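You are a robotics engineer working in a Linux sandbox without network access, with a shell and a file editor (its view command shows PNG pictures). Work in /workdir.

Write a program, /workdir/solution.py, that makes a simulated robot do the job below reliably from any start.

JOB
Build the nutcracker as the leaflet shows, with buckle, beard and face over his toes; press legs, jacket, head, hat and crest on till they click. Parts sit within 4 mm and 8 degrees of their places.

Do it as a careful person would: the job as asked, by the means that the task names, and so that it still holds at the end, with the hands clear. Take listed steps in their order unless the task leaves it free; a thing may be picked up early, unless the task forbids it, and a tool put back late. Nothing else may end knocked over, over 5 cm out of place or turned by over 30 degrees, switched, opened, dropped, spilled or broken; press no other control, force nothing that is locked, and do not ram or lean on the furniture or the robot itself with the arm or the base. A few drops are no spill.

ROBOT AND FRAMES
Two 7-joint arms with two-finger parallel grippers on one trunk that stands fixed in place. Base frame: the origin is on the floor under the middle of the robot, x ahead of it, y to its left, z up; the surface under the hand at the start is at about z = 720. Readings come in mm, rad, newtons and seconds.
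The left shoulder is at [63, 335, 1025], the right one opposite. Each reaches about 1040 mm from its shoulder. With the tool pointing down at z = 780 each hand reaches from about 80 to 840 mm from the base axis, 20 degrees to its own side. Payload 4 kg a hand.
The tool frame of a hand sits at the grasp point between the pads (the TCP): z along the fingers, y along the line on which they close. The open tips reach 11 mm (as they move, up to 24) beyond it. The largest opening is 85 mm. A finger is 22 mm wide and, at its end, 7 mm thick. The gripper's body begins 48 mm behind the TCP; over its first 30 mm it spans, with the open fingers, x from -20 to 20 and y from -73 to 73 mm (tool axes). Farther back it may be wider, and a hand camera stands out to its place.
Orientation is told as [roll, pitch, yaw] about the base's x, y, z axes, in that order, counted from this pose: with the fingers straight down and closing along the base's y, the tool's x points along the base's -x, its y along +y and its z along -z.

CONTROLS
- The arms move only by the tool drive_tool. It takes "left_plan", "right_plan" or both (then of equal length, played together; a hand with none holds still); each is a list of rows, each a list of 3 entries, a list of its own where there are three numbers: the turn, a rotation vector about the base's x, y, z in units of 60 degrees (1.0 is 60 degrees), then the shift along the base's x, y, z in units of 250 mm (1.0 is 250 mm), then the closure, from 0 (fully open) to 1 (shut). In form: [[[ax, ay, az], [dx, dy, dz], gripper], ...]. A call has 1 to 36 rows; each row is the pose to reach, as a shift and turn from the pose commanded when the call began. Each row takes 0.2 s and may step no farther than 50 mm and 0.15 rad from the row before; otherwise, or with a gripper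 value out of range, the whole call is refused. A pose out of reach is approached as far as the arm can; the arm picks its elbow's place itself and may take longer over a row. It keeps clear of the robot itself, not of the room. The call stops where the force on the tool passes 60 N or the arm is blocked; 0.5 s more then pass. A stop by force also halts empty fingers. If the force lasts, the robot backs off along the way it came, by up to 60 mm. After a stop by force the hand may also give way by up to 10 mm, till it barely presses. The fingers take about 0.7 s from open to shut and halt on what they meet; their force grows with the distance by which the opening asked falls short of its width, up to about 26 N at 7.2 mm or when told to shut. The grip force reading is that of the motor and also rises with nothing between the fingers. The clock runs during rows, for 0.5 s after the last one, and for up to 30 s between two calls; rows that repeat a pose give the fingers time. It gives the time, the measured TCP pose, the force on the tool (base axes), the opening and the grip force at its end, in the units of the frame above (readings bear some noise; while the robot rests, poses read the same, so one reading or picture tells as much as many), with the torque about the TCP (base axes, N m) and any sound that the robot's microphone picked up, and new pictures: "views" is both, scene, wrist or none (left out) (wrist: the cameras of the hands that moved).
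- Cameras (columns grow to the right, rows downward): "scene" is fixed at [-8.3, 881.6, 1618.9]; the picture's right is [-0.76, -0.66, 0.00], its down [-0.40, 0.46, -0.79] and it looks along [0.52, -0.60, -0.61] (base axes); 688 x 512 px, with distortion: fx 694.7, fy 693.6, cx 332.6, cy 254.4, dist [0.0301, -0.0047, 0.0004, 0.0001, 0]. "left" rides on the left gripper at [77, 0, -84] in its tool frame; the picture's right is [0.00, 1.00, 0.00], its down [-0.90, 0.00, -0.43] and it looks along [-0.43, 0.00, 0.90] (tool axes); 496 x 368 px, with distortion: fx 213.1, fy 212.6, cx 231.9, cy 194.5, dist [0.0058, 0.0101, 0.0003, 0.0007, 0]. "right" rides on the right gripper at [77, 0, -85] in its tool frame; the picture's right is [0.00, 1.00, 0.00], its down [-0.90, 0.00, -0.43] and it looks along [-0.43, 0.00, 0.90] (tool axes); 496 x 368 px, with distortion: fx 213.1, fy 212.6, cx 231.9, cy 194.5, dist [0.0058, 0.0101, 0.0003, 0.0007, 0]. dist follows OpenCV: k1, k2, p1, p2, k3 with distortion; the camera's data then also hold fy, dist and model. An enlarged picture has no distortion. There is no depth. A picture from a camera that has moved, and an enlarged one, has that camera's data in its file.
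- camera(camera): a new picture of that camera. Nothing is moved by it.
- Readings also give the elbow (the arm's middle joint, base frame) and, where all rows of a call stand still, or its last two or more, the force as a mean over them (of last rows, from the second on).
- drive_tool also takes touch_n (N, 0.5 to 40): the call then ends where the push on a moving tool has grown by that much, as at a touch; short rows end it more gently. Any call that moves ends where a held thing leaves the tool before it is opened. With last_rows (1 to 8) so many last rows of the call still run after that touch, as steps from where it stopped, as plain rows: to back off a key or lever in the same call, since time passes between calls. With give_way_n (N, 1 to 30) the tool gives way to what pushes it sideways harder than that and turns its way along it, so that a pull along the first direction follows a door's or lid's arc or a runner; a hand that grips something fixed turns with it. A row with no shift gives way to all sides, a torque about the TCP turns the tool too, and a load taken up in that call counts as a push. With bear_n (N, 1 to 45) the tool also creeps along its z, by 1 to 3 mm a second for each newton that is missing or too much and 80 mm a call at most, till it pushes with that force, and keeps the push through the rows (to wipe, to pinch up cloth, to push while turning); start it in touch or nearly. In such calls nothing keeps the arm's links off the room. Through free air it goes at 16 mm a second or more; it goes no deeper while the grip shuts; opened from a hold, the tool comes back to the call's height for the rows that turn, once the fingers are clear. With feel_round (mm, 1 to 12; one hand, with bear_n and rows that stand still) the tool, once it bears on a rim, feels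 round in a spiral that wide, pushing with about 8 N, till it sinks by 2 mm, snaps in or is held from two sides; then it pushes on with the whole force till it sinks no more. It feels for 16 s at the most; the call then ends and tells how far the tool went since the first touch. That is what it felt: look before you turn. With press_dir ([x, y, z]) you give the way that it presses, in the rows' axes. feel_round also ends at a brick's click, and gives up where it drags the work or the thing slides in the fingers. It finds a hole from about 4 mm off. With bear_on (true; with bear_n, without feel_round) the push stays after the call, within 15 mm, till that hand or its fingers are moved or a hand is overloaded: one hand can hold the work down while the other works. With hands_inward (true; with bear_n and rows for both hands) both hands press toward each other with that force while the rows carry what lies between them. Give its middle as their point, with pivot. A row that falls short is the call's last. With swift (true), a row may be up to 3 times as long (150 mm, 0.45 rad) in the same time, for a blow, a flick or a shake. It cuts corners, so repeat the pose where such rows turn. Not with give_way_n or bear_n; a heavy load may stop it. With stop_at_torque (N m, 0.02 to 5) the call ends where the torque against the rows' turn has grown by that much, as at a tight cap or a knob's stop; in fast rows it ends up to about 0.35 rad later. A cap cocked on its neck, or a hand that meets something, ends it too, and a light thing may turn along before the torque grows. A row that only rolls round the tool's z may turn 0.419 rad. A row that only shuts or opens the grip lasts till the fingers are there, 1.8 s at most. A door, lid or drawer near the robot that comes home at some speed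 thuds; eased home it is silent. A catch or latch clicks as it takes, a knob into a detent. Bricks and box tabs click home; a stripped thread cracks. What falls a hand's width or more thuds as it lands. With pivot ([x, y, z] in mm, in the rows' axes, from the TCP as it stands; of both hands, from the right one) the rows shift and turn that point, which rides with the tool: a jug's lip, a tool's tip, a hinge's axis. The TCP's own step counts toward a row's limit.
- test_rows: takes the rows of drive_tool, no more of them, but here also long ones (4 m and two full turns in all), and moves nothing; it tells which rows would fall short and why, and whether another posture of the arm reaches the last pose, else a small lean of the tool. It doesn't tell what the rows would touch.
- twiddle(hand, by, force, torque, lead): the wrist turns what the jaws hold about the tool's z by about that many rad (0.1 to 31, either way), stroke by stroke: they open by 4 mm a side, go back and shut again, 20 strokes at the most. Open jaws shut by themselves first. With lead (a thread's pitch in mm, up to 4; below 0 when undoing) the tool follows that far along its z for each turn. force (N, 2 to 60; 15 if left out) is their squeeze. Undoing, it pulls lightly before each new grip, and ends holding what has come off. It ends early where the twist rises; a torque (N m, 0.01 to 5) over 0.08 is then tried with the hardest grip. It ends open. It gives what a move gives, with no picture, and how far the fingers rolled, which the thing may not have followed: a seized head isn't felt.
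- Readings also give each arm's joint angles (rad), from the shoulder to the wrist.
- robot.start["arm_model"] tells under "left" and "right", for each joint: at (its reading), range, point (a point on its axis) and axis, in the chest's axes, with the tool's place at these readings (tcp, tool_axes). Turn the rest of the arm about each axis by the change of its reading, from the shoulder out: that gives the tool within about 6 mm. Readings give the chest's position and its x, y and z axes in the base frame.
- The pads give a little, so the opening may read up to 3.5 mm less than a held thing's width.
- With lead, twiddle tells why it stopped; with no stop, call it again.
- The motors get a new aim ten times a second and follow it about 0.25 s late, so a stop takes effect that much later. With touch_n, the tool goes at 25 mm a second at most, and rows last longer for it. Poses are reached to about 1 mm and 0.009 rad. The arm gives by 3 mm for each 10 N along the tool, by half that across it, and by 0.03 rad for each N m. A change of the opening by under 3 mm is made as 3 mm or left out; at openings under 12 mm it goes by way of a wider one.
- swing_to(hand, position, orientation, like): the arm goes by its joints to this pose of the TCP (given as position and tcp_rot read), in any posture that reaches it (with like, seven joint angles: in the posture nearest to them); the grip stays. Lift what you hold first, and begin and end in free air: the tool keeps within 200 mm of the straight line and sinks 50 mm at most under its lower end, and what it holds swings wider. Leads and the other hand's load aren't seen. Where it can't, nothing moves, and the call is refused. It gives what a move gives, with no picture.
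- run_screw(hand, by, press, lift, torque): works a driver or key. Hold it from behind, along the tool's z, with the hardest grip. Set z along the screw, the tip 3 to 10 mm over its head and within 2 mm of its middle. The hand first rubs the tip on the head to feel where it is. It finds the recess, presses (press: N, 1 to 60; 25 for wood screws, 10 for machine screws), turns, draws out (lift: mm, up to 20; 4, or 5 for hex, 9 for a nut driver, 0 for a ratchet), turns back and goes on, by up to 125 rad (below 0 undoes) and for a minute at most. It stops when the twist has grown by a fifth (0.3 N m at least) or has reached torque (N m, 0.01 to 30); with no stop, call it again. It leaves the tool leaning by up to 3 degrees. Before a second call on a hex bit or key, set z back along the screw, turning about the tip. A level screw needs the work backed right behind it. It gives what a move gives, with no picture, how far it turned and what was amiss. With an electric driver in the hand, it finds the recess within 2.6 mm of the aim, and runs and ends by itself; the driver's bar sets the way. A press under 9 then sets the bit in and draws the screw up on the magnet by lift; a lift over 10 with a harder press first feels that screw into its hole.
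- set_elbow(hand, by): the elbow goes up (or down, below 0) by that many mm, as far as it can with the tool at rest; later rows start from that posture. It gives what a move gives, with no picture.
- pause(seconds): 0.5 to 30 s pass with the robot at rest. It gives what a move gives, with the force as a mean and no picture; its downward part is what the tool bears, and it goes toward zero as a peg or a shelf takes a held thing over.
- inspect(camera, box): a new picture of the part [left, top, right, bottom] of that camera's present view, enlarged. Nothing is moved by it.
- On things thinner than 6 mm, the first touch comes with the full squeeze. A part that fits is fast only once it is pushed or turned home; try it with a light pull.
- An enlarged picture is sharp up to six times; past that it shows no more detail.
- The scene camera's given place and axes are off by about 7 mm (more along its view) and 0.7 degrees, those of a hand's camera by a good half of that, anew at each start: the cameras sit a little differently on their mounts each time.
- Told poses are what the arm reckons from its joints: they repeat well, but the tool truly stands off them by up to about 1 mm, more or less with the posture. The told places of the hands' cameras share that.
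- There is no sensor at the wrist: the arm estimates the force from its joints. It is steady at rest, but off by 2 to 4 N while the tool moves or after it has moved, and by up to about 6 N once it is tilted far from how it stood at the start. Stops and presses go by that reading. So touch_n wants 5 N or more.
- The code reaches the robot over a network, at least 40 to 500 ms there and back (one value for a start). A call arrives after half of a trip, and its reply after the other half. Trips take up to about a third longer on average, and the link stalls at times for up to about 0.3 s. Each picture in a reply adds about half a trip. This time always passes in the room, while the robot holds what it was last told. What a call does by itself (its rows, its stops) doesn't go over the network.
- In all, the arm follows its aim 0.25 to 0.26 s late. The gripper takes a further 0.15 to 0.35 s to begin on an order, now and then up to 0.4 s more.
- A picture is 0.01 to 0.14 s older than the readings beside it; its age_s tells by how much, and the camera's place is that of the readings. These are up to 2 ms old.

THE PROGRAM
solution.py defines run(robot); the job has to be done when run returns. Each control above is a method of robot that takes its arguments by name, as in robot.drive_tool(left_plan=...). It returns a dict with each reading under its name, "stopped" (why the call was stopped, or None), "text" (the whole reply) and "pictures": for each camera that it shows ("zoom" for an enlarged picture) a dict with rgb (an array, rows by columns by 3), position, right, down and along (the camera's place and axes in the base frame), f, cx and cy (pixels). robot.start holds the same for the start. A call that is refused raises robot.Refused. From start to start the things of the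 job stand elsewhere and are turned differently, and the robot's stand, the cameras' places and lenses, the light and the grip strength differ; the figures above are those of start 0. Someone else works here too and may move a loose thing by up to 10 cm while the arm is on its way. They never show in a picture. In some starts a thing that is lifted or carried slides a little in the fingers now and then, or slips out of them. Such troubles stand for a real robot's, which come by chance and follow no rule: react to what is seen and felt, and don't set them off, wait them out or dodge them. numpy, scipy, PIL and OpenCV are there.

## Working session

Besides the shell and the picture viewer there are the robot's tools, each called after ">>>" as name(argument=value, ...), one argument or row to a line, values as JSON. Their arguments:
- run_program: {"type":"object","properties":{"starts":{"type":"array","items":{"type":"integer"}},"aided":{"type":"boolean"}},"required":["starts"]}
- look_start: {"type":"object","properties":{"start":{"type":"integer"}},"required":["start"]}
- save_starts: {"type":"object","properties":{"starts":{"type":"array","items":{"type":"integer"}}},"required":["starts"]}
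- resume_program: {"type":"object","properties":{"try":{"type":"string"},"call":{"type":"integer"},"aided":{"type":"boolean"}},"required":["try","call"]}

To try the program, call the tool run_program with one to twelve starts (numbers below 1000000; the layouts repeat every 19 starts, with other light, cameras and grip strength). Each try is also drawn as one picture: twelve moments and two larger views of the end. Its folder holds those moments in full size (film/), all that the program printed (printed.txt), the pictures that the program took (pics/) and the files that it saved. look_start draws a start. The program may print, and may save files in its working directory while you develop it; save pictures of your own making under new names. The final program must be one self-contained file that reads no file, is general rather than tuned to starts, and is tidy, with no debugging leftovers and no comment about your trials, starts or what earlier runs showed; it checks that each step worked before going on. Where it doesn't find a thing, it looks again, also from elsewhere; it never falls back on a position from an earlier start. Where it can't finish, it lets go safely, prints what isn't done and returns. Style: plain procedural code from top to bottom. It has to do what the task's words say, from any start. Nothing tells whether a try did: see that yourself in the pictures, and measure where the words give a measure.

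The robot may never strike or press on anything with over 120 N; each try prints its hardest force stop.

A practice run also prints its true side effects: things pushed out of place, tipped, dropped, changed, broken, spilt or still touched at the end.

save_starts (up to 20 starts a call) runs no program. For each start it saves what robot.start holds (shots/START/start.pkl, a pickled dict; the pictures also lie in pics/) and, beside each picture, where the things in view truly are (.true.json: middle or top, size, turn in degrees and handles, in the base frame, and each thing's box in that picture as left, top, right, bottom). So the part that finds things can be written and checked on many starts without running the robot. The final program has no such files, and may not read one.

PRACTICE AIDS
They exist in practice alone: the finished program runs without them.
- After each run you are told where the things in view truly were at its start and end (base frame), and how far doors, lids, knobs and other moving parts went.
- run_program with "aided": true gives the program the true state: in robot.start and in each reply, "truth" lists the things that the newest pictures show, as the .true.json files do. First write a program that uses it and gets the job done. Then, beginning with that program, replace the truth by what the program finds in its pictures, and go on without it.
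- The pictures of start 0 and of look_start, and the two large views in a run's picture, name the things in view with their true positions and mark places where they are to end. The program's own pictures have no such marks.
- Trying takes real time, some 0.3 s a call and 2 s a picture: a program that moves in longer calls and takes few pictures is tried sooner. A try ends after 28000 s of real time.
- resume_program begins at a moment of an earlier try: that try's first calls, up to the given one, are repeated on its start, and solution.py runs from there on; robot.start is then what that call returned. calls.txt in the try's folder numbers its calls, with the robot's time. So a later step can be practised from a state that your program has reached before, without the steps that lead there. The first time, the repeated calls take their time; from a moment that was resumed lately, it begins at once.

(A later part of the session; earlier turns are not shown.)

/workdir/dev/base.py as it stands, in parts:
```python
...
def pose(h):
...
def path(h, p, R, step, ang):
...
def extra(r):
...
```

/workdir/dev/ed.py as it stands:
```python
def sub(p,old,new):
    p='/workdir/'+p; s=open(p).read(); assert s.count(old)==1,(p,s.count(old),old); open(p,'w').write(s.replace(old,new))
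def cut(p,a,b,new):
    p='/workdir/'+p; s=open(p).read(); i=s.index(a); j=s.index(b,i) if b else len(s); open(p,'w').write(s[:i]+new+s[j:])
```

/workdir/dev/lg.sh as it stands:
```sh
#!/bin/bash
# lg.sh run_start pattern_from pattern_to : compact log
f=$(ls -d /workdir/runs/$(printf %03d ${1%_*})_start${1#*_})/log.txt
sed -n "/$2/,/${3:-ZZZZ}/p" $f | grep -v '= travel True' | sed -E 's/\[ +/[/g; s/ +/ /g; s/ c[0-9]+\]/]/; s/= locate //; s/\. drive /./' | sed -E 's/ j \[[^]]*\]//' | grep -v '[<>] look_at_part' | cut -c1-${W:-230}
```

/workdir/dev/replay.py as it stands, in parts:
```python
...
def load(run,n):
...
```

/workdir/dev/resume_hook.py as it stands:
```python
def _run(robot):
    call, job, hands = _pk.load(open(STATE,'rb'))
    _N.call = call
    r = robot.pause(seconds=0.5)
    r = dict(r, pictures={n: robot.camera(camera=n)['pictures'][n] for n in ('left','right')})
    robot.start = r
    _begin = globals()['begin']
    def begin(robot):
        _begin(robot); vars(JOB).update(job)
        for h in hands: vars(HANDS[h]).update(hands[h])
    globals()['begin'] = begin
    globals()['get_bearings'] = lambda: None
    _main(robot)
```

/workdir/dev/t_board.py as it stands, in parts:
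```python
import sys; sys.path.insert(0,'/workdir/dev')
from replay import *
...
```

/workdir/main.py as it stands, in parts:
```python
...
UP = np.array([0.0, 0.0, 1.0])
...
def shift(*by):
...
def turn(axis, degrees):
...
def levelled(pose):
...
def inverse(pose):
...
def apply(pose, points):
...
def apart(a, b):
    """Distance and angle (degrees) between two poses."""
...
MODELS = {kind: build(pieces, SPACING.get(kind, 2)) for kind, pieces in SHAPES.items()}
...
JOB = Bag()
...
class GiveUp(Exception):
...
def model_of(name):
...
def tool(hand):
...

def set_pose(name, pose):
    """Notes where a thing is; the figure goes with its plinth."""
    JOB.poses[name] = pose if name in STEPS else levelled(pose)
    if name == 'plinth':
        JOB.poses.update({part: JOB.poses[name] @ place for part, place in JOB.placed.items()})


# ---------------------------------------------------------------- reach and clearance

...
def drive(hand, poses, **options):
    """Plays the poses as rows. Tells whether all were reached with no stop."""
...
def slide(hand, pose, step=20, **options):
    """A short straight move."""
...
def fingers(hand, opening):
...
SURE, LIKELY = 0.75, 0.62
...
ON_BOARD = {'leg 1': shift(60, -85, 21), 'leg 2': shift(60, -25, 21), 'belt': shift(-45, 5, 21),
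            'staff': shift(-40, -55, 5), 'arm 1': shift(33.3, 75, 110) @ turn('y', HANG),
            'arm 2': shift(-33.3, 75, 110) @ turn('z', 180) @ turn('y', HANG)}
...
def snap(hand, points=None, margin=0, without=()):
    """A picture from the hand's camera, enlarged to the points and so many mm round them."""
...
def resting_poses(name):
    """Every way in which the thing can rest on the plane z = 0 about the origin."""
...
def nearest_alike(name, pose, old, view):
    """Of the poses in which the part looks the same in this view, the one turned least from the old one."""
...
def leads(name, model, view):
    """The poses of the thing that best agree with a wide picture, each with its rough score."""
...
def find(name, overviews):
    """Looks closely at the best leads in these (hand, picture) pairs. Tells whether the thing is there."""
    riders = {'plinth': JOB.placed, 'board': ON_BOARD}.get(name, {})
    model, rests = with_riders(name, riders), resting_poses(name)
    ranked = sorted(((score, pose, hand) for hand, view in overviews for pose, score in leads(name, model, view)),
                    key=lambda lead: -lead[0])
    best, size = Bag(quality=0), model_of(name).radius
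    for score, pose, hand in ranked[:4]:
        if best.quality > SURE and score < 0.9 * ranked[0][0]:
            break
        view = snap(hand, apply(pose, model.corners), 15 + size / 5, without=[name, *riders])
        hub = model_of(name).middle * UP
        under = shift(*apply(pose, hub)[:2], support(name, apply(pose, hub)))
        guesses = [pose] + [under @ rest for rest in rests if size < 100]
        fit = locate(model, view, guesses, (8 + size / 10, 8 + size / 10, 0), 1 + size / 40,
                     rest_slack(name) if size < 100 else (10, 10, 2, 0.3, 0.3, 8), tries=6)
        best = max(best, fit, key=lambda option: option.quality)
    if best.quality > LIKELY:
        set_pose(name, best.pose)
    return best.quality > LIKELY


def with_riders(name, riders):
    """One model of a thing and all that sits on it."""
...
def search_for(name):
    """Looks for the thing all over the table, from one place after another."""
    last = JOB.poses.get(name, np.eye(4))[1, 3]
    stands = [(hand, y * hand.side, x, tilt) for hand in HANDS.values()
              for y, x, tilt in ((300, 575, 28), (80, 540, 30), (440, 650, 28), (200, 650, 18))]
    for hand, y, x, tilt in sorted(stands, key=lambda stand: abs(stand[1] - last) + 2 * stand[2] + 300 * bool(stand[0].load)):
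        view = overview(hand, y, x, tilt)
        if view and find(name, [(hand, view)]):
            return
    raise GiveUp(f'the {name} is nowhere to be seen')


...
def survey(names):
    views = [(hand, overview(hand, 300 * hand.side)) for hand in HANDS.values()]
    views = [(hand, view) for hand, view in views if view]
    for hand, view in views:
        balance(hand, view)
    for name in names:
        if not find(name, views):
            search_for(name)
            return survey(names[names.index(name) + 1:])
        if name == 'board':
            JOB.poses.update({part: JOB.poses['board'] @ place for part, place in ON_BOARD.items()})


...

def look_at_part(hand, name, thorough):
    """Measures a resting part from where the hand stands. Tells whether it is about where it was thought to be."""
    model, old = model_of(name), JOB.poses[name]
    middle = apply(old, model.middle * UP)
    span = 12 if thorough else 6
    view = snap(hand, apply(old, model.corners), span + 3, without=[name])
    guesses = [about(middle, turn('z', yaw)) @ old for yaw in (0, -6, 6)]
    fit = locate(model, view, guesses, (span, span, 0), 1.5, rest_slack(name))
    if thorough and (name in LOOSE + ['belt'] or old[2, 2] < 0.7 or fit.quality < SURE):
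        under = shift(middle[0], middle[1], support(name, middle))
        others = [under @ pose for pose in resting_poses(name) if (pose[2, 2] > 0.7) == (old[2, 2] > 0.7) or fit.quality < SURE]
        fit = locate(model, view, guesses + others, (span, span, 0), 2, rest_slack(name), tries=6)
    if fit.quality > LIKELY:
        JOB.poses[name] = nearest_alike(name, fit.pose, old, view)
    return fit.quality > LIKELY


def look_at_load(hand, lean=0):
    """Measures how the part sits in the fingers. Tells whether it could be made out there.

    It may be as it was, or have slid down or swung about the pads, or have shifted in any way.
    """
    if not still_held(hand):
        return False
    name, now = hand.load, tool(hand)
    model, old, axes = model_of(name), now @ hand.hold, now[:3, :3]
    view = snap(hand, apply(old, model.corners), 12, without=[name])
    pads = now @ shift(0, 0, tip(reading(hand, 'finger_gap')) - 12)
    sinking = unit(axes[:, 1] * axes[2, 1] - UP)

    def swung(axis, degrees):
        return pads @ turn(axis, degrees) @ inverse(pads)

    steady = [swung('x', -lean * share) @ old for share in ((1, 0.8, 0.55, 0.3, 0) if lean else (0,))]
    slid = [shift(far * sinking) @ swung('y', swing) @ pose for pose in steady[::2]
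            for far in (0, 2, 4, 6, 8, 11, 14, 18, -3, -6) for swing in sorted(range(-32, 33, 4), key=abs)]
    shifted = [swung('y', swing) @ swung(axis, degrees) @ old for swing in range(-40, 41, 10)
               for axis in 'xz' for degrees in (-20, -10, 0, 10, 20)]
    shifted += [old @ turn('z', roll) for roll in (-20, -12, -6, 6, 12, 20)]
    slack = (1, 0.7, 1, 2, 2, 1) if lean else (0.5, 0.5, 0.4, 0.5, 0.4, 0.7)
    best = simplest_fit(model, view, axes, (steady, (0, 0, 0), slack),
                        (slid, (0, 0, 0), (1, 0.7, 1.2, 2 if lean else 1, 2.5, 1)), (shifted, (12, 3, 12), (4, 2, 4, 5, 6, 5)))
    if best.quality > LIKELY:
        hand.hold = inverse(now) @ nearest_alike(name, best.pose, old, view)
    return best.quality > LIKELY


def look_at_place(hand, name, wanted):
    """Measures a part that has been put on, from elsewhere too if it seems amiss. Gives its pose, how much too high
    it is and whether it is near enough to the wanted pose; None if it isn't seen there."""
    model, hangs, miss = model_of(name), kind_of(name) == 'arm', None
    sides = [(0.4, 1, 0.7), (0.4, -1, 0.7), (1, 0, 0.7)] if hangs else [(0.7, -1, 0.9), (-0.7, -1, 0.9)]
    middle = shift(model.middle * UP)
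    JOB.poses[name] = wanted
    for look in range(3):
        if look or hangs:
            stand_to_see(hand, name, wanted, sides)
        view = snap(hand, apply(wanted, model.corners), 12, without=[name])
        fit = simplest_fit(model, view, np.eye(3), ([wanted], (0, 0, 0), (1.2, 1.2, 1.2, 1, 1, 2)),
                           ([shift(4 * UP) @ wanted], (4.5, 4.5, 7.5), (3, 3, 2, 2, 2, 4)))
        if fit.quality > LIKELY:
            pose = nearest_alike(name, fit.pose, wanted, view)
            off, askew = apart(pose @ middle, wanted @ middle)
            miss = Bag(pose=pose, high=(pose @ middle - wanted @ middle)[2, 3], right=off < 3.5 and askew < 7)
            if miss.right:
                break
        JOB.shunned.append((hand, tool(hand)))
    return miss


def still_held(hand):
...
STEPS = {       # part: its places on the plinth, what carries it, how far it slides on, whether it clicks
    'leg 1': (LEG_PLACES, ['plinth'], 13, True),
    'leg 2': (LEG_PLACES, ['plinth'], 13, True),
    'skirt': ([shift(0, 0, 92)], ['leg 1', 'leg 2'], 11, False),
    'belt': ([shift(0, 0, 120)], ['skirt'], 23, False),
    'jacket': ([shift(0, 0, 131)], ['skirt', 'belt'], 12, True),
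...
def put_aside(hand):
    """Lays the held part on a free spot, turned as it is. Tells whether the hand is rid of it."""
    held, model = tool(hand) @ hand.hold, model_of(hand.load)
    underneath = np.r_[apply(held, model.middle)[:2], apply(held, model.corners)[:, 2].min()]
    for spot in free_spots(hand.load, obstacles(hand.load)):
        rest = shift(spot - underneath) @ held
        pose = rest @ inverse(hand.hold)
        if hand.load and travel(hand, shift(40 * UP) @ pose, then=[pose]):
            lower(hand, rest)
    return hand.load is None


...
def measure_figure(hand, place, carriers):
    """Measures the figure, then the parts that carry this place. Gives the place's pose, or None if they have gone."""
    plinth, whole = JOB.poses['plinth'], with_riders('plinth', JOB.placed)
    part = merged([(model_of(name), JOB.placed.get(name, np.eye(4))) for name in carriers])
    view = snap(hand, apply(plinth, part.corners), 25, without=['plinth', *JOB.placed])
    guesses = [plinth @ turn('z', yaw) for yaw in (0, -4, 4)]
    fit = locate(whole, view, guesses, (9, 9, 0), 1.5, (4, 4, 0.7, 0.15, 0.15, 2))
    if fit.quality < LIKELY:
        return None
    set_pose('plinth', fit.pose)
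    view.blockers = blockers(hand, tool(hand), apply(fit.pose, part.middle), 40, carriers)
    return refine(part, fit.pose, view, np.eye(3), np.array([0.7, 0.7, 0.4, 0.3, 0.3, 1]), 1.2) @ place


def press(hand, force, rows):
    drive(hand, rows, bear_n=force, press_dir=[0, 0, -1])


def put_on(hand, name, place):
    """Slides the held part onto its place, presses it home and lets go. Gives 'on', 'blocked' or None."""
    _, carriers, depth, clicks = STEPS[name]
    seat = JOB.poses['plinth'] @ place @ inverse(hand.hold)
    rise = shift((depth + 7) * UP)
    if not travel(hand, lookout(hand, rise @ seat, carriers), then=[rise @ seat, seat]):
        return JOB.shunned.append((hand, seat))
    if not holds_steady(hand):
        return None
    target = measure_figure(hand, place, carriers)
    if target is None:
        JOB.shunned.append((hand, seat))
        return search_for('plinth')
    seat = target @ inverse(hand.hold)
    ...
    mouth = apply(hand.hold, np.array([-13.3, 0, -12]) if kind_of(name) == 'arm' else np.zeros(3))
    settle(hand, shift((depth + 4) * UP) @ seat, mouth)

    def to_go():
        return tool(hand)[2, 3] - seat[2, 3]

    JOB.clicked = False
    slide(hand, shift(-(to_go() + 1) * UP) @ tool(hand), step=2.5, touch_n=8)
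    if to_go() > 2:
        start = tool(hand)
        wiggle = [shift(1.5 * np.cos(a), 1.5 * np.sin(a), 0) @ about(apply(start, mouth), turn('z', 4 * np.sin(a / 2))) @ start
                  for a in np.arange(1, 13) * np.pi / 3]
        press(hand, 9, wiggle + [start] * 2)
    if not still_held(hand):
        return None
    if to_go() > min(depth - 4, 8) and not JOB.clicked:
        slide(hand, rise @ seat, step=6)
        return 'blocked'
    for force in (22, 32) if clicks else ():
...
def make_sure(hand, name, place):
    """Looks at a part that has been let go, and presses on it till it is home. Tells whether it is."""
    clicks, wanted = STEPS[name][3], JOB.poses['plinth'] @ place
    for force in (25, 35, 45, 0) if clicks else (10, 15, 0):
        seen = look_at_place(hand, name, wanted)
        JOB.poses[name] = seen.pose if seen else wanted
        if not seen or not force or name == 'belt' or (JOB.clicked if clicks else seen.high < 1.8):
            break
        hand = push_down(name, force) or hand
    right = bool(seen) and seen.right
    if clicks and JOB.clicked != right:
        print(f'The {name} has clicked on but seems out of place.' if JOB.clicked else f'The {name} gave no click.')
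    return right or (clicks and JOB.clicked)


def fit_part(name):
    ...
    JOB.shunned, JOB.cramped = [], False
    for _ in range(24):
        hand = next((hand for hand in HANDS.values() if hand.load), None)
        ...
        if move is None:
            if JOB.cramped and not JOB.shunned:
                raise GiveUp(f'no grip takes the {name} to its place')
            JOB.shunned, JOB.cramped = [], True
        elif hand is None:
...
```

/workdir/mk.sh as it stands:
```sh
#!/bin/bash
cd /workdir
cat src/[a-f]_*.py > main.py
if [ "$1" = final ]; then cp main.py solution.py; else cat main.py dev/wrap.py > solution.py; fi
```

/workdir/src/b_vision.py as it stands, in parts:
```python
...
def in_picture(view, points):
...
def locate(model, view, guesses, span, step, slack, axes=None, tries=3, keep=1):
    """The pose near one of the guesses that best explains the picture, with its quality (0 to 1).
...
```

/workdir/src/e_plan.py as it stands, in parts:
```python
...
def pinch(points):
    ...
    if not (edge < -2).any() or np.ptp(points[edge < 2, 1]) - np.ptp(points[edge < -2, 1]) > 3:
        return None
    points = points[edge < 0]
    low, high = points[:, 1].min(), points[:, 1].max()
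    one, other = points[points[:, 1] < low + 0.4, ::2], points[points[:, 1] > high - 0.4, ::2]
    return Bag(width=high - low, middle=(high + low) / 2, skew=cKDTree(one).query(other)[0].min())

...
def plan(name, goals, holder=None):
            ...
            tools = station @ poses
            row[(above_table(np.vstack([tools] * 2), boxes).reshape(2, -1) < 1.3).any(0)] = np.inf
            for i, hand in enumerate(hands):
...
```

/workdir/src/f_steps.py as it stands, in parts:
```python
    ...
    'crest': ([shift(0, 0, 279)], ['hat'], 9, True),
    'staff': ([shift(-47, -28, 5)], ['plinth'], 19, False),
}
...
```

View /tmp/a.png

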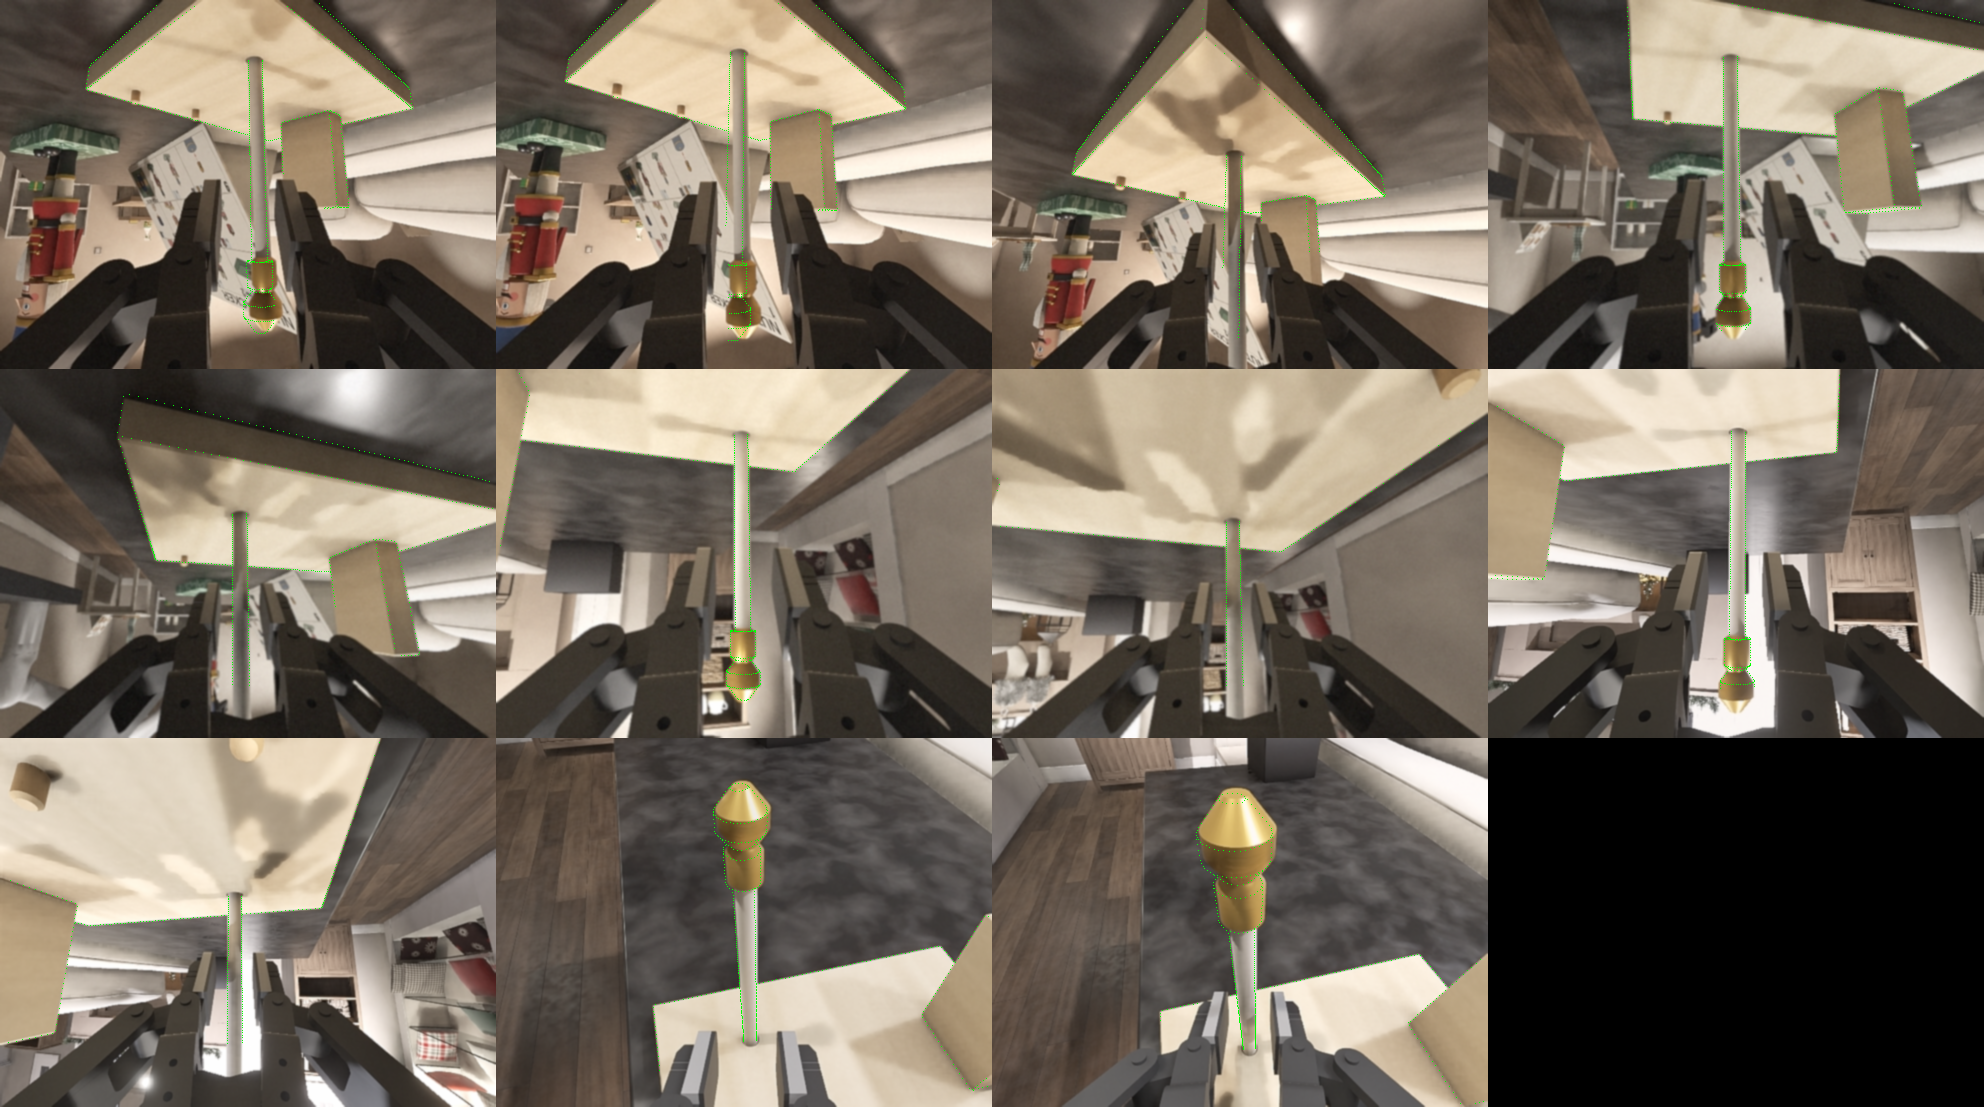

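```bash
cd /workdir && cat > /tmp/e1.py <<'E'
import sys; sys.path.insert(0,'/workdir/dev')
from ed import *
C,D,P,F=['/workdir/src/'+n+'.py' for n in ('c_arm','d_look','e_plan','f_steps')]
cut(C,'def set_pose(name, pose):','# ---------------------------------------------------------------- reach and clearance','''def riders_of(name):
    """The parts that sit on the plinth or still on the board, with their places there."""
    if name != 'board':
        return JOB.placed if name == 'plinth' else {}
    return {part: seat for part, seat in ON_BOARD.items()
            if part not in JOB.poses or apart(JOB.poses[part], JOB.poses['board'] @ seat)[0] < 15}


def set_pose(name, pose):
    """Notes where a thing is; what sits on it goes with it."""
    riders = riders_of(name)
    JOB.poses[name] = pose if name in STEPS else levelled(pose)
    JOB.poses.update({part: JOB.poses[name] @ place for part, place in riders.items()})


''')
sub(D,"""    riders = {'plinth': JOB.placed, 'board': ON_BOARD}.get(name, {})
    model, rests = with_riders(name, riders), resting_poses(name)
    ranked = sorted(((score, pose, hand) for hand, view in overviews for pose, score in leads(name, model, view)),
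                    key=lambda lead: -lead[0])
""","""    riders = riders_of(name)
    model, rests = with_riders(name, riders), resting_poses(name)
    ranked = sorted(((score, pose, hand) for hand, view in overviews for pose, score in leads(name, model, view)),
                    key=lambda lead: -lead[0])
    if name in riders_of('board'):
        ranked = [(2, JOB.poses[name], hand) for hand, view in overviews if in_picture(view, JOB.poses[name][:3, 3])] + ranked
""")
sub(D,"""    last = JOB.poses.get(name, np.eye(4))[1, 3]
""","""    if name in riders_of('board'):
        search_for('board')
    last = JOB.poses.get(name, np.eye(4))[1, 3]
""")
sub(D,"""        if name == 'board':
            JOB.poses.update({part: JOB.poses['board'] @ place for part, place in ON_BOARD.items()})
""","")
sub(D,'''def look_at_part(hand, name, thorough):
    """Measures a resting part from where the hand stands. Tells whether it is about where it was thought to be."""
    model, old''','''def look_at_board(hand):
    model, old = MODELS['board'], JOB.poses['board']
    view = snap(hand, apply(old, model.corners), 15, without=['board'])
    guesses = [old @ turn('z', yaw) for yaw in (0, -3, 3)]
    fit = locate(model, view, guesses, (12, 12, 0), 1.5, (6, 6, 0.3, 0.15, 0.15, 3), keep=3)
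    if fit.quality > LIKELY:
        set_pose('board', fit.pose)


def look_at_part(hand, name, thorough):
    """Measures a resting part from where the hand stands. Tells whether it is about where it was thought to be.

    The thin staff tells little of how far off it is, so the board is measured in its stead while it stands there.
    """
    socketed = name == 'staff' and name in riders_of('board')
    if socketed and thorough:
        look_at_board(hand)
    model, old''')
sub(D,"""    if fit.quality > LIKELY:
        JOB.poses[name] = nearest_alike(name, fit.pose, old, view)""","""    if fit.quality > LIKELY and not (socketed and fit.pose[2, 2] > 0.7):
        JOB.poses[name] = nearest_alike(name, fit.pose, old, view)""")
sub(D,'''    It may be as it was, or have slid down or swung about the pads, or have shifted in any way.
    """
    if not still_held(hand):
        return False
''','''    It may be as it was, or have slid down or swung about the pads, or have shifted in any way. The staff would look
    the same after that, so it is left to the touch.
    """
    if hand.load == 'staff' or not still_held(hand):
        return still_held(hand)
''')
sub(D,"    middle = shift(model.middle * UP)\n    JOB.poses[name] = wanted","    middle = shift(0, 0, min(model.middle[2], 40))\n    JOB.poses[name] = wanted")
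sub(P,"< 1.3).any(0)] = np.inf","< (-2 if holder else 1.3)).any(0)] = np.inf")
sub(F,'''    """Lays the held part on a free spot, turned as it is. Tells whether the hand is rid of it."""
    held, model = tool(hand) @ hand.hold, model_of(hand.load)
''','''    """Lays the held part on a free spot, turned as it is or, the staff, flat. Tells whether the hand is rid of it."""
    held, model = tool(hand) @ hand.hold, model_of(hand.load)
    if hand.load == 'staff' and held[2, 2] > 0.7:
        held = min(held @ turn('y', 90), held @ turn('y', -90), key=lambda pose: (pose @ inverse(hand.hold))[2, 2])
''')
sub(F,"""    fit = locate(whole, view, guesses, (9, 9, 0), 1.5, (4, 4, 0.7, 0.15, 0.15, 2))""","""    fit = locate(whole, view, guesses, (9, 9, 0), 1.5, (4, 4, 0.7, 0.15, 0.15, 2), keep=3)""")
sub(F,"for yaw in (0, -4, 4)]\n    fit = locate(whole","for yaw in (0, -3, 3, -6, 6)]\n    fit = locate(whole")
sub(F,'''def press(hand, force, rows):
    drive(hand, rows, bear_n=force, press_dir=[0, 0, -1])
''','''def press(hand, force, rows, **options):
    drive(hand, rows, bear_n=force, press_dir=[0, 0, -1], **options)


def feel_tip(hand, top):
    """Rests the staff on the plinth beside its hole, to learn how far it reaches below the fingers."""
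    slide(hand, tool(hand) @ shift(0, 8, 0))
    slide(hand, shift(-32 * UP) @ tool(hand), step=2.5, touch_n=7)
    hand.hold = hand.hold @ shift(0, 0, top - (tool(hand) @ hand.hold)[2, 3])
    slide(hand, shift(5 * UP) @ tool(hand))
''')
sub(F,"    rise = shift((depth + 7) * UP)\n","    rise = shift((depth + (20 if name == 'staff' else 7)) * UP)\n")
sub(F,"""        return None
    seat = target @ inverse(hand.hold)
    mouth =""","""        return None
    if name == 'staff':
        feel_tip(hand, target[2, 3] + depth)
    seat = target @ inverse(hand.hold)
    mouth =""")
sub(F,"""    if to_go() > 2:
        start = tool(hand)
""","""    if name == 'staff' and to_go() > depth - 3:
        press(hand, 9, [tool(hand)] * 2, feel_round=8)
    if to_go() > 2:
        start = tool(hand)
""")
sub(F,"not force or name == 'belt' or","not force or name in ('belt', 'staff') or")
sub(F,"""            if JOB.cramped and not JOB.shunned:
                raise GiveUp(f'no grip takes the {name} to its place')
""","""            if JOB.cramped and not JOB.shunned and not (hand and put_aside(hand)):
                raise GiveUp(f'no grip takes the {name} to its place')
""")
E
python3 /tmp/e1.py && cat dev/ed.py && grep -n "def in_picture" -A6 src/b_vision.py && ./mk.sh && (echo "STATE='/workdir/runs/020_start15/state_staff.pkl'"; cat dev/resume_hook.py) > dev/hook.py && grep -n '^32[345] ' runs/020_start15/calls.txt
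```

```text
Traceback (most recent call last):
  File "/tmp/e1.py", line 4, in <module>
    cut(C,'def set_pose(name, pose):','# ---------------------------------------------------------------- reach and clearance','''def riders_of(name):
    ~~~^^^^^^^^^^^^^^^^^^^^^^^^^^^^^^^^^^^^^^^^^^^^^^^^^^^^^^^^^^^^^^^^^^^^^^^^^^^^^^^^^^^^^^^^^^^^^^^^^^^^^^^^^^^^^^^^^^^^^^^^^^^^^^^^^^^^^^^^^^^^^^^
  File "/workdir/dev/ed.py", line 4, in cut
    p='/workdir/'+p; s=open(p).read(); i=s.index(a); j=s.index(b,i) if b else len(s); open(p,'w').write(s[:i]+new+s[j:])
                       ~~~~^^^
FileNotFoundError: [Errno 2] No such file or directory: '/workdir//workdir/src/c_arm.py'
```

```bash
cd /workdir && sed -i "s#'/workdir/src/'+n#'src/'+n#" /tmp/e1.py && python3 /tmp/e1.py && grep -n "def in_picture" -A4 src/b_vision.py && ./mk.sh && (echo "STATE='/workdir/runs/020_start15/state_staff.pkl'"; cat dev/resume_hook.py) > dev/hook.py && grep -n '^32[345] ' runs/020_start15/calls.txt
```

```text
72:def in_picture(view, points):
73-    pixels, local = project(view, points)
74-    return (pixels > 3).all(-1) & (pixels < view.size - 4).all(-1) & (local[..., 2] > 20)
75-
76-
323:323 530.4 s drive_tool
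324:324 530.5 s inspect
325:325 532.4 s test_rows
```

>>> resume_program(
  try="020_start15",
  call=324,
  aided=true,
)

```text
start 15: the program crashed; ended at 532 s after 1 calls; force stops 0; side effects: none; picture: runs/021_start15/film.png
truly, at the start (base frame, mm): nutcracker plinth middle [627.0, 18.0, 738.0], turned -117.0 degrees; coat skirt middle [765.0, -437.0, 746.0], turned 30.0 degrees; buckled belt middle [786.0, 368.0, 746.0], turned -106.0 degrees; sleeved arm middle [833.0, 275.0, 795.0], turned -106.0 degrees; sleeved arm middle [851.0, 336.0, 795.0], turned 74.0 degrees; parade staff middle [728.0, 380.0, 810.0], turned -106.0 degrees; booted leg middle [672.0, 292.0, 780.0], turned -106.0 degrees; booted leg middle [729.0, 275.0, 780.0], turned -106.0 degrees; braided jacket middle [586.0, -237.0, 747.0], turned 119.0 degrees; painted head middle [683.0, -338.0, 746.0], turned -18.0 degrees; tall hat middle [634.0, -120.0, 744.0], turned -62.0 degrees; hat crest middle [704.0, -118.0, 729.0], turned -76.0 degrees; nutcracker parts board middle [770.0, 326.0, 775.0], turned -106.0 degrees
truly, at the end (base frame, mm): nutcracker plinth middle [627.0, 17.0, 738.0], turned -117.0 degrees; coat skirt middle [628.0, 18.0, 838.0], turned 63.0 degrees; buckled belt middle [627.0, 18.0, 846.0], turned -117.0 degrees; sleeved arm middle [613.0, -10.0, 874.0], turned -117.0 degrees; sleeved arm middle [642.0, 46.0, 874.0], turned 63.0 degrees; parade staff middle [737.0, 377.0, 811.0], turned -106.0 degrees; booted leg middle [621.0, 5.0, 784.0], turned 169.0 degrees; booted leg middle [634.0, 30.0, 784.0], turned -148.0 degrees; braided jacket middle [632.0, 16.0, 890.0], turned -117.0 degrees; painted head middle [625.0,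 19.0, 944.0], turned -116.0 degrees; tall hat middle [628.0, 18.0, 984.0], turned -75.0 degrees; hat crest middle [628.0, 18.0, 1013.0], turned -82.0 degrees; nutcracker leaflet middle [863.0, -21.0, 853.0], turned -92.0 degrees

Traceback (most recent call last):
  File "solution.py", line 1803, in run
    _run(_Rec(robot))
    ~~~~^^^^^^^^^^^^^
  File "<string>", line 5, in _run
  File "solution.py", line 1741, in call
    _log('.', k[:5], h[0], len(kw.get(h + '_plan', [])), o or '', np.array(r[h + '_position']), 'F', np.array(r[h + '_force']), 'gap', r[h + '_finger_gap'], 'j', np.array(r[h + '_joint angles']), ex or '')
    ~~~~^^^^^^^^^^^^^^^^^^^^^^^^^^^^^^^^^^^^^^^^^^^^^^^^^^^^^^^^^^^^^^^^^^^^^^^^^^^^^^^^^^^^^^^^^^^^^^^^^^^^^^^^^^^^^^^^^^^^^^^^^^^^^^^^^^^^^^^^^^^^^^^^^^^^^^^^^^^^^^^^^^^^^^^^^^^^^^^^^^^^^^^^^^^^^^^^^^^^^
  File "solution.py", line 1721, in _log
    def _log(*a): print(f"[{_N.call} t{JOB.reply.get('time', 0):.0f} c{_tm.process_time() - _N.t0:.0f}]" + ' ' * _N.depth, *a, flush=True)
                                       ^^^^^^^^^
AttributeError: 'types.SimpleNamespace' object has no attribute 'reply'
```

```bash
cd /workdir && sed -i 's/^    _N.call = call$/    _N.call = call; JOB.reply = {}/' dev/resume_hook.py && cat > dev/hk.sh <<'E'
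#!/bin/sh
# usage: dev/hk.sh 020_start15 staff [extra.py]
cd /workdir
(echo "STATE='/workdir/runs/$1/state_$2.pkl'"; cat dev/resume_hook.py; [ -n "$3" ] && cat $3) > dev/hook.py
python3 -c "import pickle,sys;sys.path.insert(0,'.');import main;print('call',pickle.load(open('runs/$1/state_$2.pkl','rb'))[0])"
E
chmod +x dev/hk.sh && dev/hk.sh 020_start15 staff
```

```text
call 324
```

>>> resume_program(
  try="020_start15",
  call=324,
  aided=true,
)

```text
start 15: the program crashed; ended at 532 s after 2 calls; force stops 0; side effects: none; picture: runs/022_start15/film.png
truly, at the start (base frame, mm): nutcracker plinth middle [627.0, 18.0, 738.0], turned -117.0 degrees; coat skirt middle [765.0, -437.0, 746.0], turned 30.0 degrees; buckled belt middle [786.0, 368.0, 746.0], turned -106.0 degrees; sleeved arm middle [833.0, 275.0, 795.0], turned -106.0 degrees; sleeved arm middle [851.0, 336.0, 795.0], turned 74.0 degrees; parade staff middle [728.0, 380.0, 810.0], turned -106.0 degrees; booted leg middle [672.0, 292.0, 780.0], turned -106.0 degrees; booted leg middle [729.0, 275.0, 780.0], turned -106.0 degrees; braided jacket middle [586.0, -237.0, 747.0], turned 119.0 degrees; painted head middle [683.0, -338.0, 746.0], turned -18.0 degrees; tall hat middle [634.0, -120.0, 744.0], turned -62.0 degrees; hat crest middle [704.0, -118.0, 729.0], turned -76.0 degrees; nutcracker parts board middle [770.0, 326.0, 775.0], turned -106.0 degrees
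truly, at the end (base frame, mm): nutcracker plinth middle [627.0, 17.0, 738.0], turned -117.0 degrees; coat skirt middle [628.0, 18.0, 838.0], turned 63.0 degrees; buckled belt middle [627.0, 18.0, 846.0], turned -117.0 degrees; sleeved arm middle [613.0, -10.0, 874.0], turned -117.0 degrees; parade staff middle [737.0, 377.0, 811.0], turned -106.0 degrees; booted leg middle [621.0, 5.0, 784.0], turned 169.0 degrees; braided jacket middle [632.0, 16.0, 890.0], turned -117.0 degrees; painted head middle [625.0, 19.0, 944.0], turned -116.0 degrees; tall hat middle [628.0, 18.0, 984.0], turned -75.0 degrees; hat crest middle [628.0, 18.0, 1013.0], turned -82.0 degrees; nutcracker leaflet middle [863.0, -21.0, 853.0], turned -92.0 degrees

Traceback (most recent call last):
  File "solution.py", line 1803, in run
    _run(_Rec(robot))
    ~~~~^^^^^^^^^^^^^
  File "<string>", line 6, in _run
  File "solution.py", line 1741, in call
    _log('.', k[:5], h[0], len(kw.get(h + '_plan', [])), o or '', np.array(r[h + '_position']), 'F', np.array(r[h + '_force']), 'gap', r[h + '_finger_gap'], 'j', np.array(r[h + '_joint angles']), ex or '')
                                                                           ~^^^^^^^^^^^^^^^^^
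KeyError: 'left_position'
```

```bash
cd /workdir && sed -i 's/robot.camera(camera=n)/robot.r.camera(camera=n)/' dev/resume_hook.py && dev/hk.sh 020_start15 staff && cat dev/hook.py | head -9
```

```text
call 324
STATE='/workdir/runs/020_start15/state_staff.pkl'
def _run(robot):
    call, job, hands = _pk.load(open(STATE,'rb'))
    _N.call = call; JOB.reply = {}
    r = robot.pause(seconds=0.5)
    r = dict(r, pictures={n: robot.r.camera(camera=n)['pictures'][n] for n in ('left','right')})
    robot.start = r
    _begin = globals()['begin']
    def begin(robot):
```

>>> resume_program(
  try="020_start15",
  call=324,
  aided=true,
)

```text
start 15: the program ran to its end; ended at 625 s after 103 calls; force stops 0; side effects: none; picture: runs/023_start15/film.png
truly, at the start (base frame, mm): nutcracker plinth middle [627.0, 18.0, 738.0], turned -117.0 degrees; coat skirt middle [765.0, -437.0, 746.0], turned 30.0 degrees; buckled belt middle [786.0, 368.0, 746.0], turned -106.0 degrees; sleeved arm middle [833.0, 275.0, 795.0], turned -106.0 degrees; sleeved arm middle [851.0, 336.0, 795.0], turned 74.0 degrees; parade staff middle [728.0, 380.0, 810.0], turned -106.0 degrees; booted leg middle [672.0, 292.0, 780.0], turned -106.0 degrees; booted leg middle [729.0, 275.0, 780.0], turned -106.0 degrees; braided jacket middle [586.0, -237.0, 747.0], turned 119.0 degrees; painted head middle [683.0, -338.0, 746.0], turned -18.0 degrees; tall hat middle [634.0, -120.0, 744.0], turned -62.0 degrees; hat crest middle [704.0, -118.0, 729.0], turned -76.0 degrees; nutcracker parts board middle [770.0, 326.0, 775.0], turned -106.0 degrees
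truly, at the end (base frame, mm): nutcracker plinth middle [627.0, 17.0, 738.0], turned -117.0 degrees; coat skirt middle [628.0, 18.0, 838.0], turned 63.0 degrees; buckled belt middle [627.0, 18.0, 846.0], turned -117.0 degrees; sleeved arm middle [642.0, 46.0, 874.0], turned 63.0 degrees; parade staff middle [737.0, 377.0, 811.0], turned -106.0 degrees; booted leg middle [621.0, 5.0, 784.0], turned 169.0 degrees; booted leg middle [634.0, 30.0, 784.0], turned -148.0 degrees; braided jacket middle [632.0, 16.0, 890.0], turned -117.0 degrees; painted head middle [625.0, 19.0, 944.0], turned -116.0 degrees; tall hat middle [628.0, 18.0, 984.0], turned -75.0 degrees; hat crest middle [628.0, 18.0, 1013.0], turned -82.0 degrees
Stopped: the staff would not go on. Not done: staff.
```

```bash
cd /workdir && W=190 dev/lg.sh 23_15 'fit_part staff' | head -24
```

```text
[325 t532] > fit_part staff
[325 t532] = plan staff left w8.8 lean0 tilt 50 at [722.1 388.7 804.2] goal 2 end [619.8 72.3 726.8][0. 0. -83.]
[325 t532] > take staff
[327 t532] .l 10 [698.3 432.1 845.8] F [0.6 -0.9 0.5] gap 22.8 
[328 t537] f1 p1 board q0.76 e0.78 c0.73 n3 [776.9 323.3 719.4][-0.1 0. -105.9] ERR [1. -0.7 -0.9] yaw 0 tilt 0/0
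[329 t537] f2 p2 staff q0.90 e0.87 c0.95 n3 [737.4 372.5 724.8][-1.1 -1.1 -105. ] ERR [2.4 -3.3 -0.7] yaw -0 tilt 2/2
[329 t537] = plan staff left w8.8 lean0 tilt 50 at [729.4 386.9 804.1] goal 2 end [619.8 72.3 726.8][0. 0. -83.]
[329 t537] > take staff
[331 t537] .l 3 [704.8 430.3 846. ] F [-0.5 -0.4 -0.1] gap 22.8 
[332 t541] f3 p3 board q0.74 e0.78 c0.69 n3 [776.8 323. 719.5][-0.1 0. -105.9] ERR [0.9 -1. -0.7] yaw 0 tilt 0/0
[333 t541] f4 p4 staff q0.88 e0.85 c0.93 n3 [736.5 373.1 724.7][-1.1 -1.3 -115. ] ERR [1.8 -2.8 -0.8] yaw -0 tilt 2/2
[333 t541] = plan staff left w8.8 lean0 tilt 50 at [729.3 386.7 804.2] goal 2 end [619.8 72.3 726.8][0. 0. -83.]
[333 t541] > take staff
[335 t541] .l 3 [704.6 430.1 846.1] F [0.7 -1.1 -0.1] gap 22.8 
[336 t544] f5 p5 board q0.75 e0.79 c0.70 n3 [776.7 322.9 719.6][-0.1 0. -105.9] ERR [0.8 -1.2 -0.7] yaw 0 tilt 0/0
[337 t544] f6 p6 staff q0.89 e0.86 c0.94 n3 [736. 373.6 724.8][-1.3 -1.2 -115.9] ERR [1.5 -2.7 -0.8] yaw 0 tilt 2/2
[337 t544] = plan staff left w8.8 lean0 tilt 50 at [729.2 386.5 804.3] goal 2 end [619.8 72.3 726.8][0. 0. -83.]
[337 t544] > take staff
[339 t544] .l 3 [704.7 430.1 846.2] F [0.8 -0.8 0. ] gap 22.8 
[340 t548] f7 p7 board q0.76 e0.79 c0.70 n3 [776.6 322.9 719.7][-0.1 0. -105.9] ERR [0.7 -1.1 -0.6] yaw 0 tilt 0/0
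[341 t548] f8 p8 staff q0.89 e0.86 c0.94 n3 [736.8 372.4 724.9][-1.3 -1. -96.8] ERR [1.9 -3.3 -0.6] yaw 0 tilt 2/2
[341 t548] = plan staff left w8.8 lean0 tilt 50 at [729.1 386.6 804.3] goal 2 end [619.8 72.3 726.8][0. 0. -83.]
[341 t548] > take staff
[343 t548] .l 3 [705.7 430.5 845.2] F [0.6 -0.4 0.7] gap 22.8 
```

```bash
cd /workdir && cat > /tmp/e1.py <<'E'
import sys; sys.path.insert(0,'/workdir/dev')
from ed import *
C,D,P,F=['src/'+n+'.py' for n in ('c_arm','d_look','e_plan','f_steps')]
sub(D,"""    socketed = name == 'staff' and name in riders_of('board')
    if socketed and thorough:
        look_at_board(hand)
    model, old = model_of(name), JOB.poses[name]
""","""    model, old = model_of(name), JOB.poses[name]
    socketed = name == 'staff' and name in riders_of('board')
    if socketed and thorough:
        look_at_board(hand)
""")
sub(D,"""    if fit.quality > LIKELY and not (socketed and fit.pose[2, 2] > 0.7):
        JOB.poses[name] = nearest_alike(name, fit.pose, old, view)""","""    if fit.quality > LIKELY:
        JOB.poses[name] = nearest_alike(name, JOB.poses[name] if socketed and fit.pose[2, 2] > 0.7 else fit.pose, old, view)""")
E
python3 /tmp/e1.py && ./mk.sh
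```

```text
(no output)
```

>>> resume_program(
  try="020_start15",
  call=324,
  aided=true,
)

```text
start 15: the program ran to its end; ended at 596 s after 44 calls; force stops 0; side effects: none; picture: runs/024_start15/film.png
truly, at the start (base frame, mm): nutcracker plinth middle [627.0, 18.0, 738.0], turned -117.0 degrees; coat skirt middle [765.0, -437.0, 746.0], turned 30.0 degrees; buckled belt middle [786.0, 368.0, 746.0], turned -106.0 degrees; sleeved arm middle [833.0, 275.0, 795.0], turned -106.0 degrees; sleeved arm middle [851.0, 336.0, 795.0], turned 74.0 degrees; parade staff middle [728.0, 380.0, 810.0], turned -106.0 degrees; booted leg middle [672.0, 292.0, 780.0], turned -106.0 degrees; booted leg middle [729.0, 275.0, 780.0], turned -106.0 degrees; braided jacket middle [586.0, -237.0, 747.0], turned 119.0 degrees; painted head middle [683.0, -338.0, 746.0], turned -18.0 degrees; tall hat middle [634.0, -120.0, 744.0], turned -62.0 degrees; hat crest middle [704.0, -118.0, 729.0], turned -76.0 degrees; nutcracker parts board middle [770.0, 326.0, 775.0], turned -106.0 degrees
truly, at the end (base frame, mm): nutcracker plinth middle [627.0, 17.0, 738.0], turned -117.0 degrees; coat skirt middle [628.0, 18.0, 838.0], turned 63.0 degrees; buckled belt middle [627.0, 18.0, 846.0], turned -117.0 degrees; sleeved arm middle [613.0, -10.0, 874.0], turned -117.0 degrees; sleeved arm middle [642.0, 46.0, 874.0], turned 63.0 degrees; parade staff middle [624.0, 72.0, 812.0], turned -132.0 degrees; braided jacket middle [632.0, 16.0, 890.0], turned -117.0 degrees; painted head middle [625.0, 19.0, 944.0], turned -116.0 degrees; tall hat middle [628.0, 18.0, 984.0], turned -75.0 degrees; hat crest middle [628.0, 18.0, 1013.0], turned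 -82.0 degrees
The nutcracker is built.
```

```bash
cd /workdir && W=230 dev/lg.sh 24_15 'fit_part staff' | grep -v holds_steady | head -70
```

```text
[325 t532] > fit_part staff
[325 t532] = plan staff left w8.8 lean0 tilt 50 at [722.1 388.7 804.2] goal 2 end [619.8 72.3 726.8][0. 0. -83.]
[325 t532] > take staff
[327 t532] .l 10 [698.1 432.2 845.7] F [0. -0.6 0.5] gap 22.8 
[328 t537] f1 p1 board q0.76 e0.78 c0.73 n3 [776.9 323.2 719.4][-0.1 0. -105.9] ERR [1. -0.8 -0.9] yaw 0 tilt 0/0
[329 t537] f2 p2 staff q0.89 e0.85 c0.95 n3 [736.8 373.3 724.6][-1.6 0.3 -50.1] ERR [2. -2.6 -0.9] yaw -0 tilt 2/2
[330 t537] .l 18 {'touch_n': 10} [728.6 386.6 804.3] F [-0.1 0.8 1.9] gap 22.3 
[331 t542] f3 p3 staff q0.87 e0.93 c0.70 n3 [735.5 374.6 724.4][-1.5 -0.1 -61.8] ERR [0.5 -1.2 -1.1] yaw 0 tilt 2/2
[332 t542] .l 2 [730. 387.1 804.5] F [0.6 -1.3 0.3] gap 22.3 
[333 t543] .l 1 [730. 387.1 804.5] F [0.6 -1.4 0.5] gap 8.7 
[334 t545] .l 6 [730. 387. 832.4] F [0.7 -1.5 -1.2] gap 8.7 
[334 t546] = look_at_load True hold [-54. 0.2 -60.3]zyz[-0.1 50. 0.3]
[334 t546] = plan staff left w8.7 lean0 tilt 50 at [618.4 83.6 806.9] goal 2 end [619.8 72.3 726.8][0. 0. -83.]
[334 t546] > put_on left staff
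[334 t546] > park right
[336 t546] .r 13 [429.8 -600.4 1000.5] F [0.1 1.7 -1. ] gap 33.1 
[338 t551] .l 14 [618.3 84.2 864.1] F [-1.4 0.2 -0.3] gap 8.7 
[338 t554] = look_at_load True hold [-54. 0.2 -60.3]zyz[-0.1 50. 0.3]
[339 t554] f4 p4 plinth+ q0.85 e0.79 c0.95 n5 [627.5 17.4 719.6][-0. -0.1 -117.1] ERR [0.5 0.4 0.1] yaw -0 tilt 0/0
[339 t554] = measure_figure [624. 71.9 724.6][-0. -0. -87.1]
[341 t554] .l 9 [623.5 83.4 843.4] F [-1. -0.8 0.8] gap 8.7 
[341 t558] = look_at_load True hold [-54. 0.2 -60.3]zyz[-0.1 50. 0.3]
[342 t558] .l 2 [631.6 83.5 843.2] F [-0.5 -0.1 0.9] gap 8.7 
[343 t559] .l 14 {'touch_n': 7} [631.9 83.4 823.5] F [-0.1 0.1 2.6] gap 8.7 ["stopped in row 11 (left hand): the force on the tool changed by as much as was asked; the commanded pose now lies on the row's line, as far along as the
[344 t562] .l 2 [631.7 83.7 828.4] F [0.1 0.3 0.1] gap 8.7 
[345 t563] .l 2 [623.4 83.6 827.2] F [0.3 -1. 1.8] gap 8.7 
[346 t564] .l 11 {'touch_n': 8} [623.2 83.1 806.2] F [1.7 -1.8 5.6] gap 8.7 
[347 t567] .l 1 [623.1 83.2 806.1] F [0.2 -1.5 1.5] gap 22.3 
[348 t569] .l 7 [620.7 134. 844.9] F [-0.4 -1.3 0.6] gap 22.3 
[348 t571] < put_on on
[348 t571] > make_sure left staff
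[349 t571] f5 p5 staff q0.89 e0.84 c0.97 n1 [624.1 73.8 724.1][1. -1.8 -114.5] ERR [-0.1 4.9 -2.5] yaw 0 tilt 2/0
[349 t571] = look_at_place [624.1 73.8 724.1][1.1 -1.7 -117.5] high -0.6 right True
[349 t571] < make_sure True
[350 t571] f6 p6 crest q0.00 e0.00 c0.00 n1 [627.5 17.4 998.6][0. 0. -117.1] ERR [-0.5 -0.6 -0.2] yaw -0 tilt 0/0
[350 t571] f7 p6 crest q0.00 e0.00 c0.00 n1 [627.5 17.4 1002.6][0. 0. -117.1] ERR [-0.5 -0.6 3.8] yaw -0 tilt 0/0
[352 t571] .l 8 [592.7 66.3 1094.2] F [0.4 -0.8 -0.2] gap 22.3 
[353 t575] f8 p7 crest q0.85 e0.80 c0.93 n1 [627.6 17.5 999. ][0.6 -0.2 -117.1] ERR [-0.5 -0.3 0.2] yaw -0 tilt 1/0
[353 t575] f9 p7 crest q0.85 e0.80 c0.93 n1 [627.7 17.3 999.2][2.3 -1.5 -117.2] ERR [-0.6 -0.1 0.4] yaw -0 tilt 3/0
[353 t575] = look_at_place [627.6 17.5 999. ][0.6 -0.2 -117.1] high 0.4 right True
[355 t575] .l 9 [559.1 29.7 1053.8] F [1.4 -0.8 1.3] gap 22.3 
[356 t578] .l 14 [524.7 -6.3 968.7] F [1.7 -1.7 0.9] gap 22.3 
[357 t582] f10 p8 arm q0.81 e0.76 c0.89 n1 [610.2 -12.8 909.4][-0.3 4.1 -119.1] ERR [-1.7 -0.6 0.6] yaw -2 tilt 4/4
[357 t582] f11 p8 arm q0.75 e0.66 c0.90 n1 [613.7 -13.2 908.5][1.6 5.2 -120.4] ERR [3.1 -0.9 -0.2] yaw -3 tilt 5/4
[357 t582] = look_at_place [610.2 -12.8 909.4][-0.3 4.1 -119.1] high 0.8 right True
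[359 t582] .l 10 [536. 52.1 981.4] F [0.6 -1.7 -0.8] gap 22.3 
[360 t586] .l 8 [552.3 107. 989.8] F [0.9 -2.2 -0.1] gap 22.3 
[361 t588] .l 9 [594.3 120.1 968.6] F [0.3 -0.6 -0.1] gap 22.3 
[362 t591] f12 p9 arm q0.89 e0.91 c0.85 n1 [641.8 49. 909.6][-0.3 4.2 63. ] ERR [-1.3 0.6 0.8] yaw -0 tilt 4/4
[362 t591] = look_at_place [641.8 49. 909.6][-0.3 4.2 63. ] high 1.0 right True
The nutcracker is built.
[362 t591] > park left
[364 t591] .l 11 [430.1 601.1 1000.9] F [-0.4 -1.3 -0.5] gap 22.3 
[364 t595] > park right
[366 t595] .r 3 [430.2 -600.2 1000.5] F [-0.8 0.7 -1.2] gap 33.1 
```

```bash
cd /workdir && python3 - <<'E'
import sys; sys.path.insert(0,'/workdir/dev')
from ed import *
sub('src/f_steps.py',"([shift(-47, -28, 5)], ['plinth'], 19, False)","([shift(-47, -28, 6.5)], ['plinth'], 17.5, False)")
E
./mk.sh; cat > /tmp/x.py <<'E'
_lift = lift
def lift(hand, name, grip, lean):
    _lift(hand, name, grip, lean)
    hand.hold = hand.hold @ shift(6, 0, 5)
look_over = lambda: []
E
dev/hk.sh 020_start15 staff /tmp/x.py
```

```text
call 324
```

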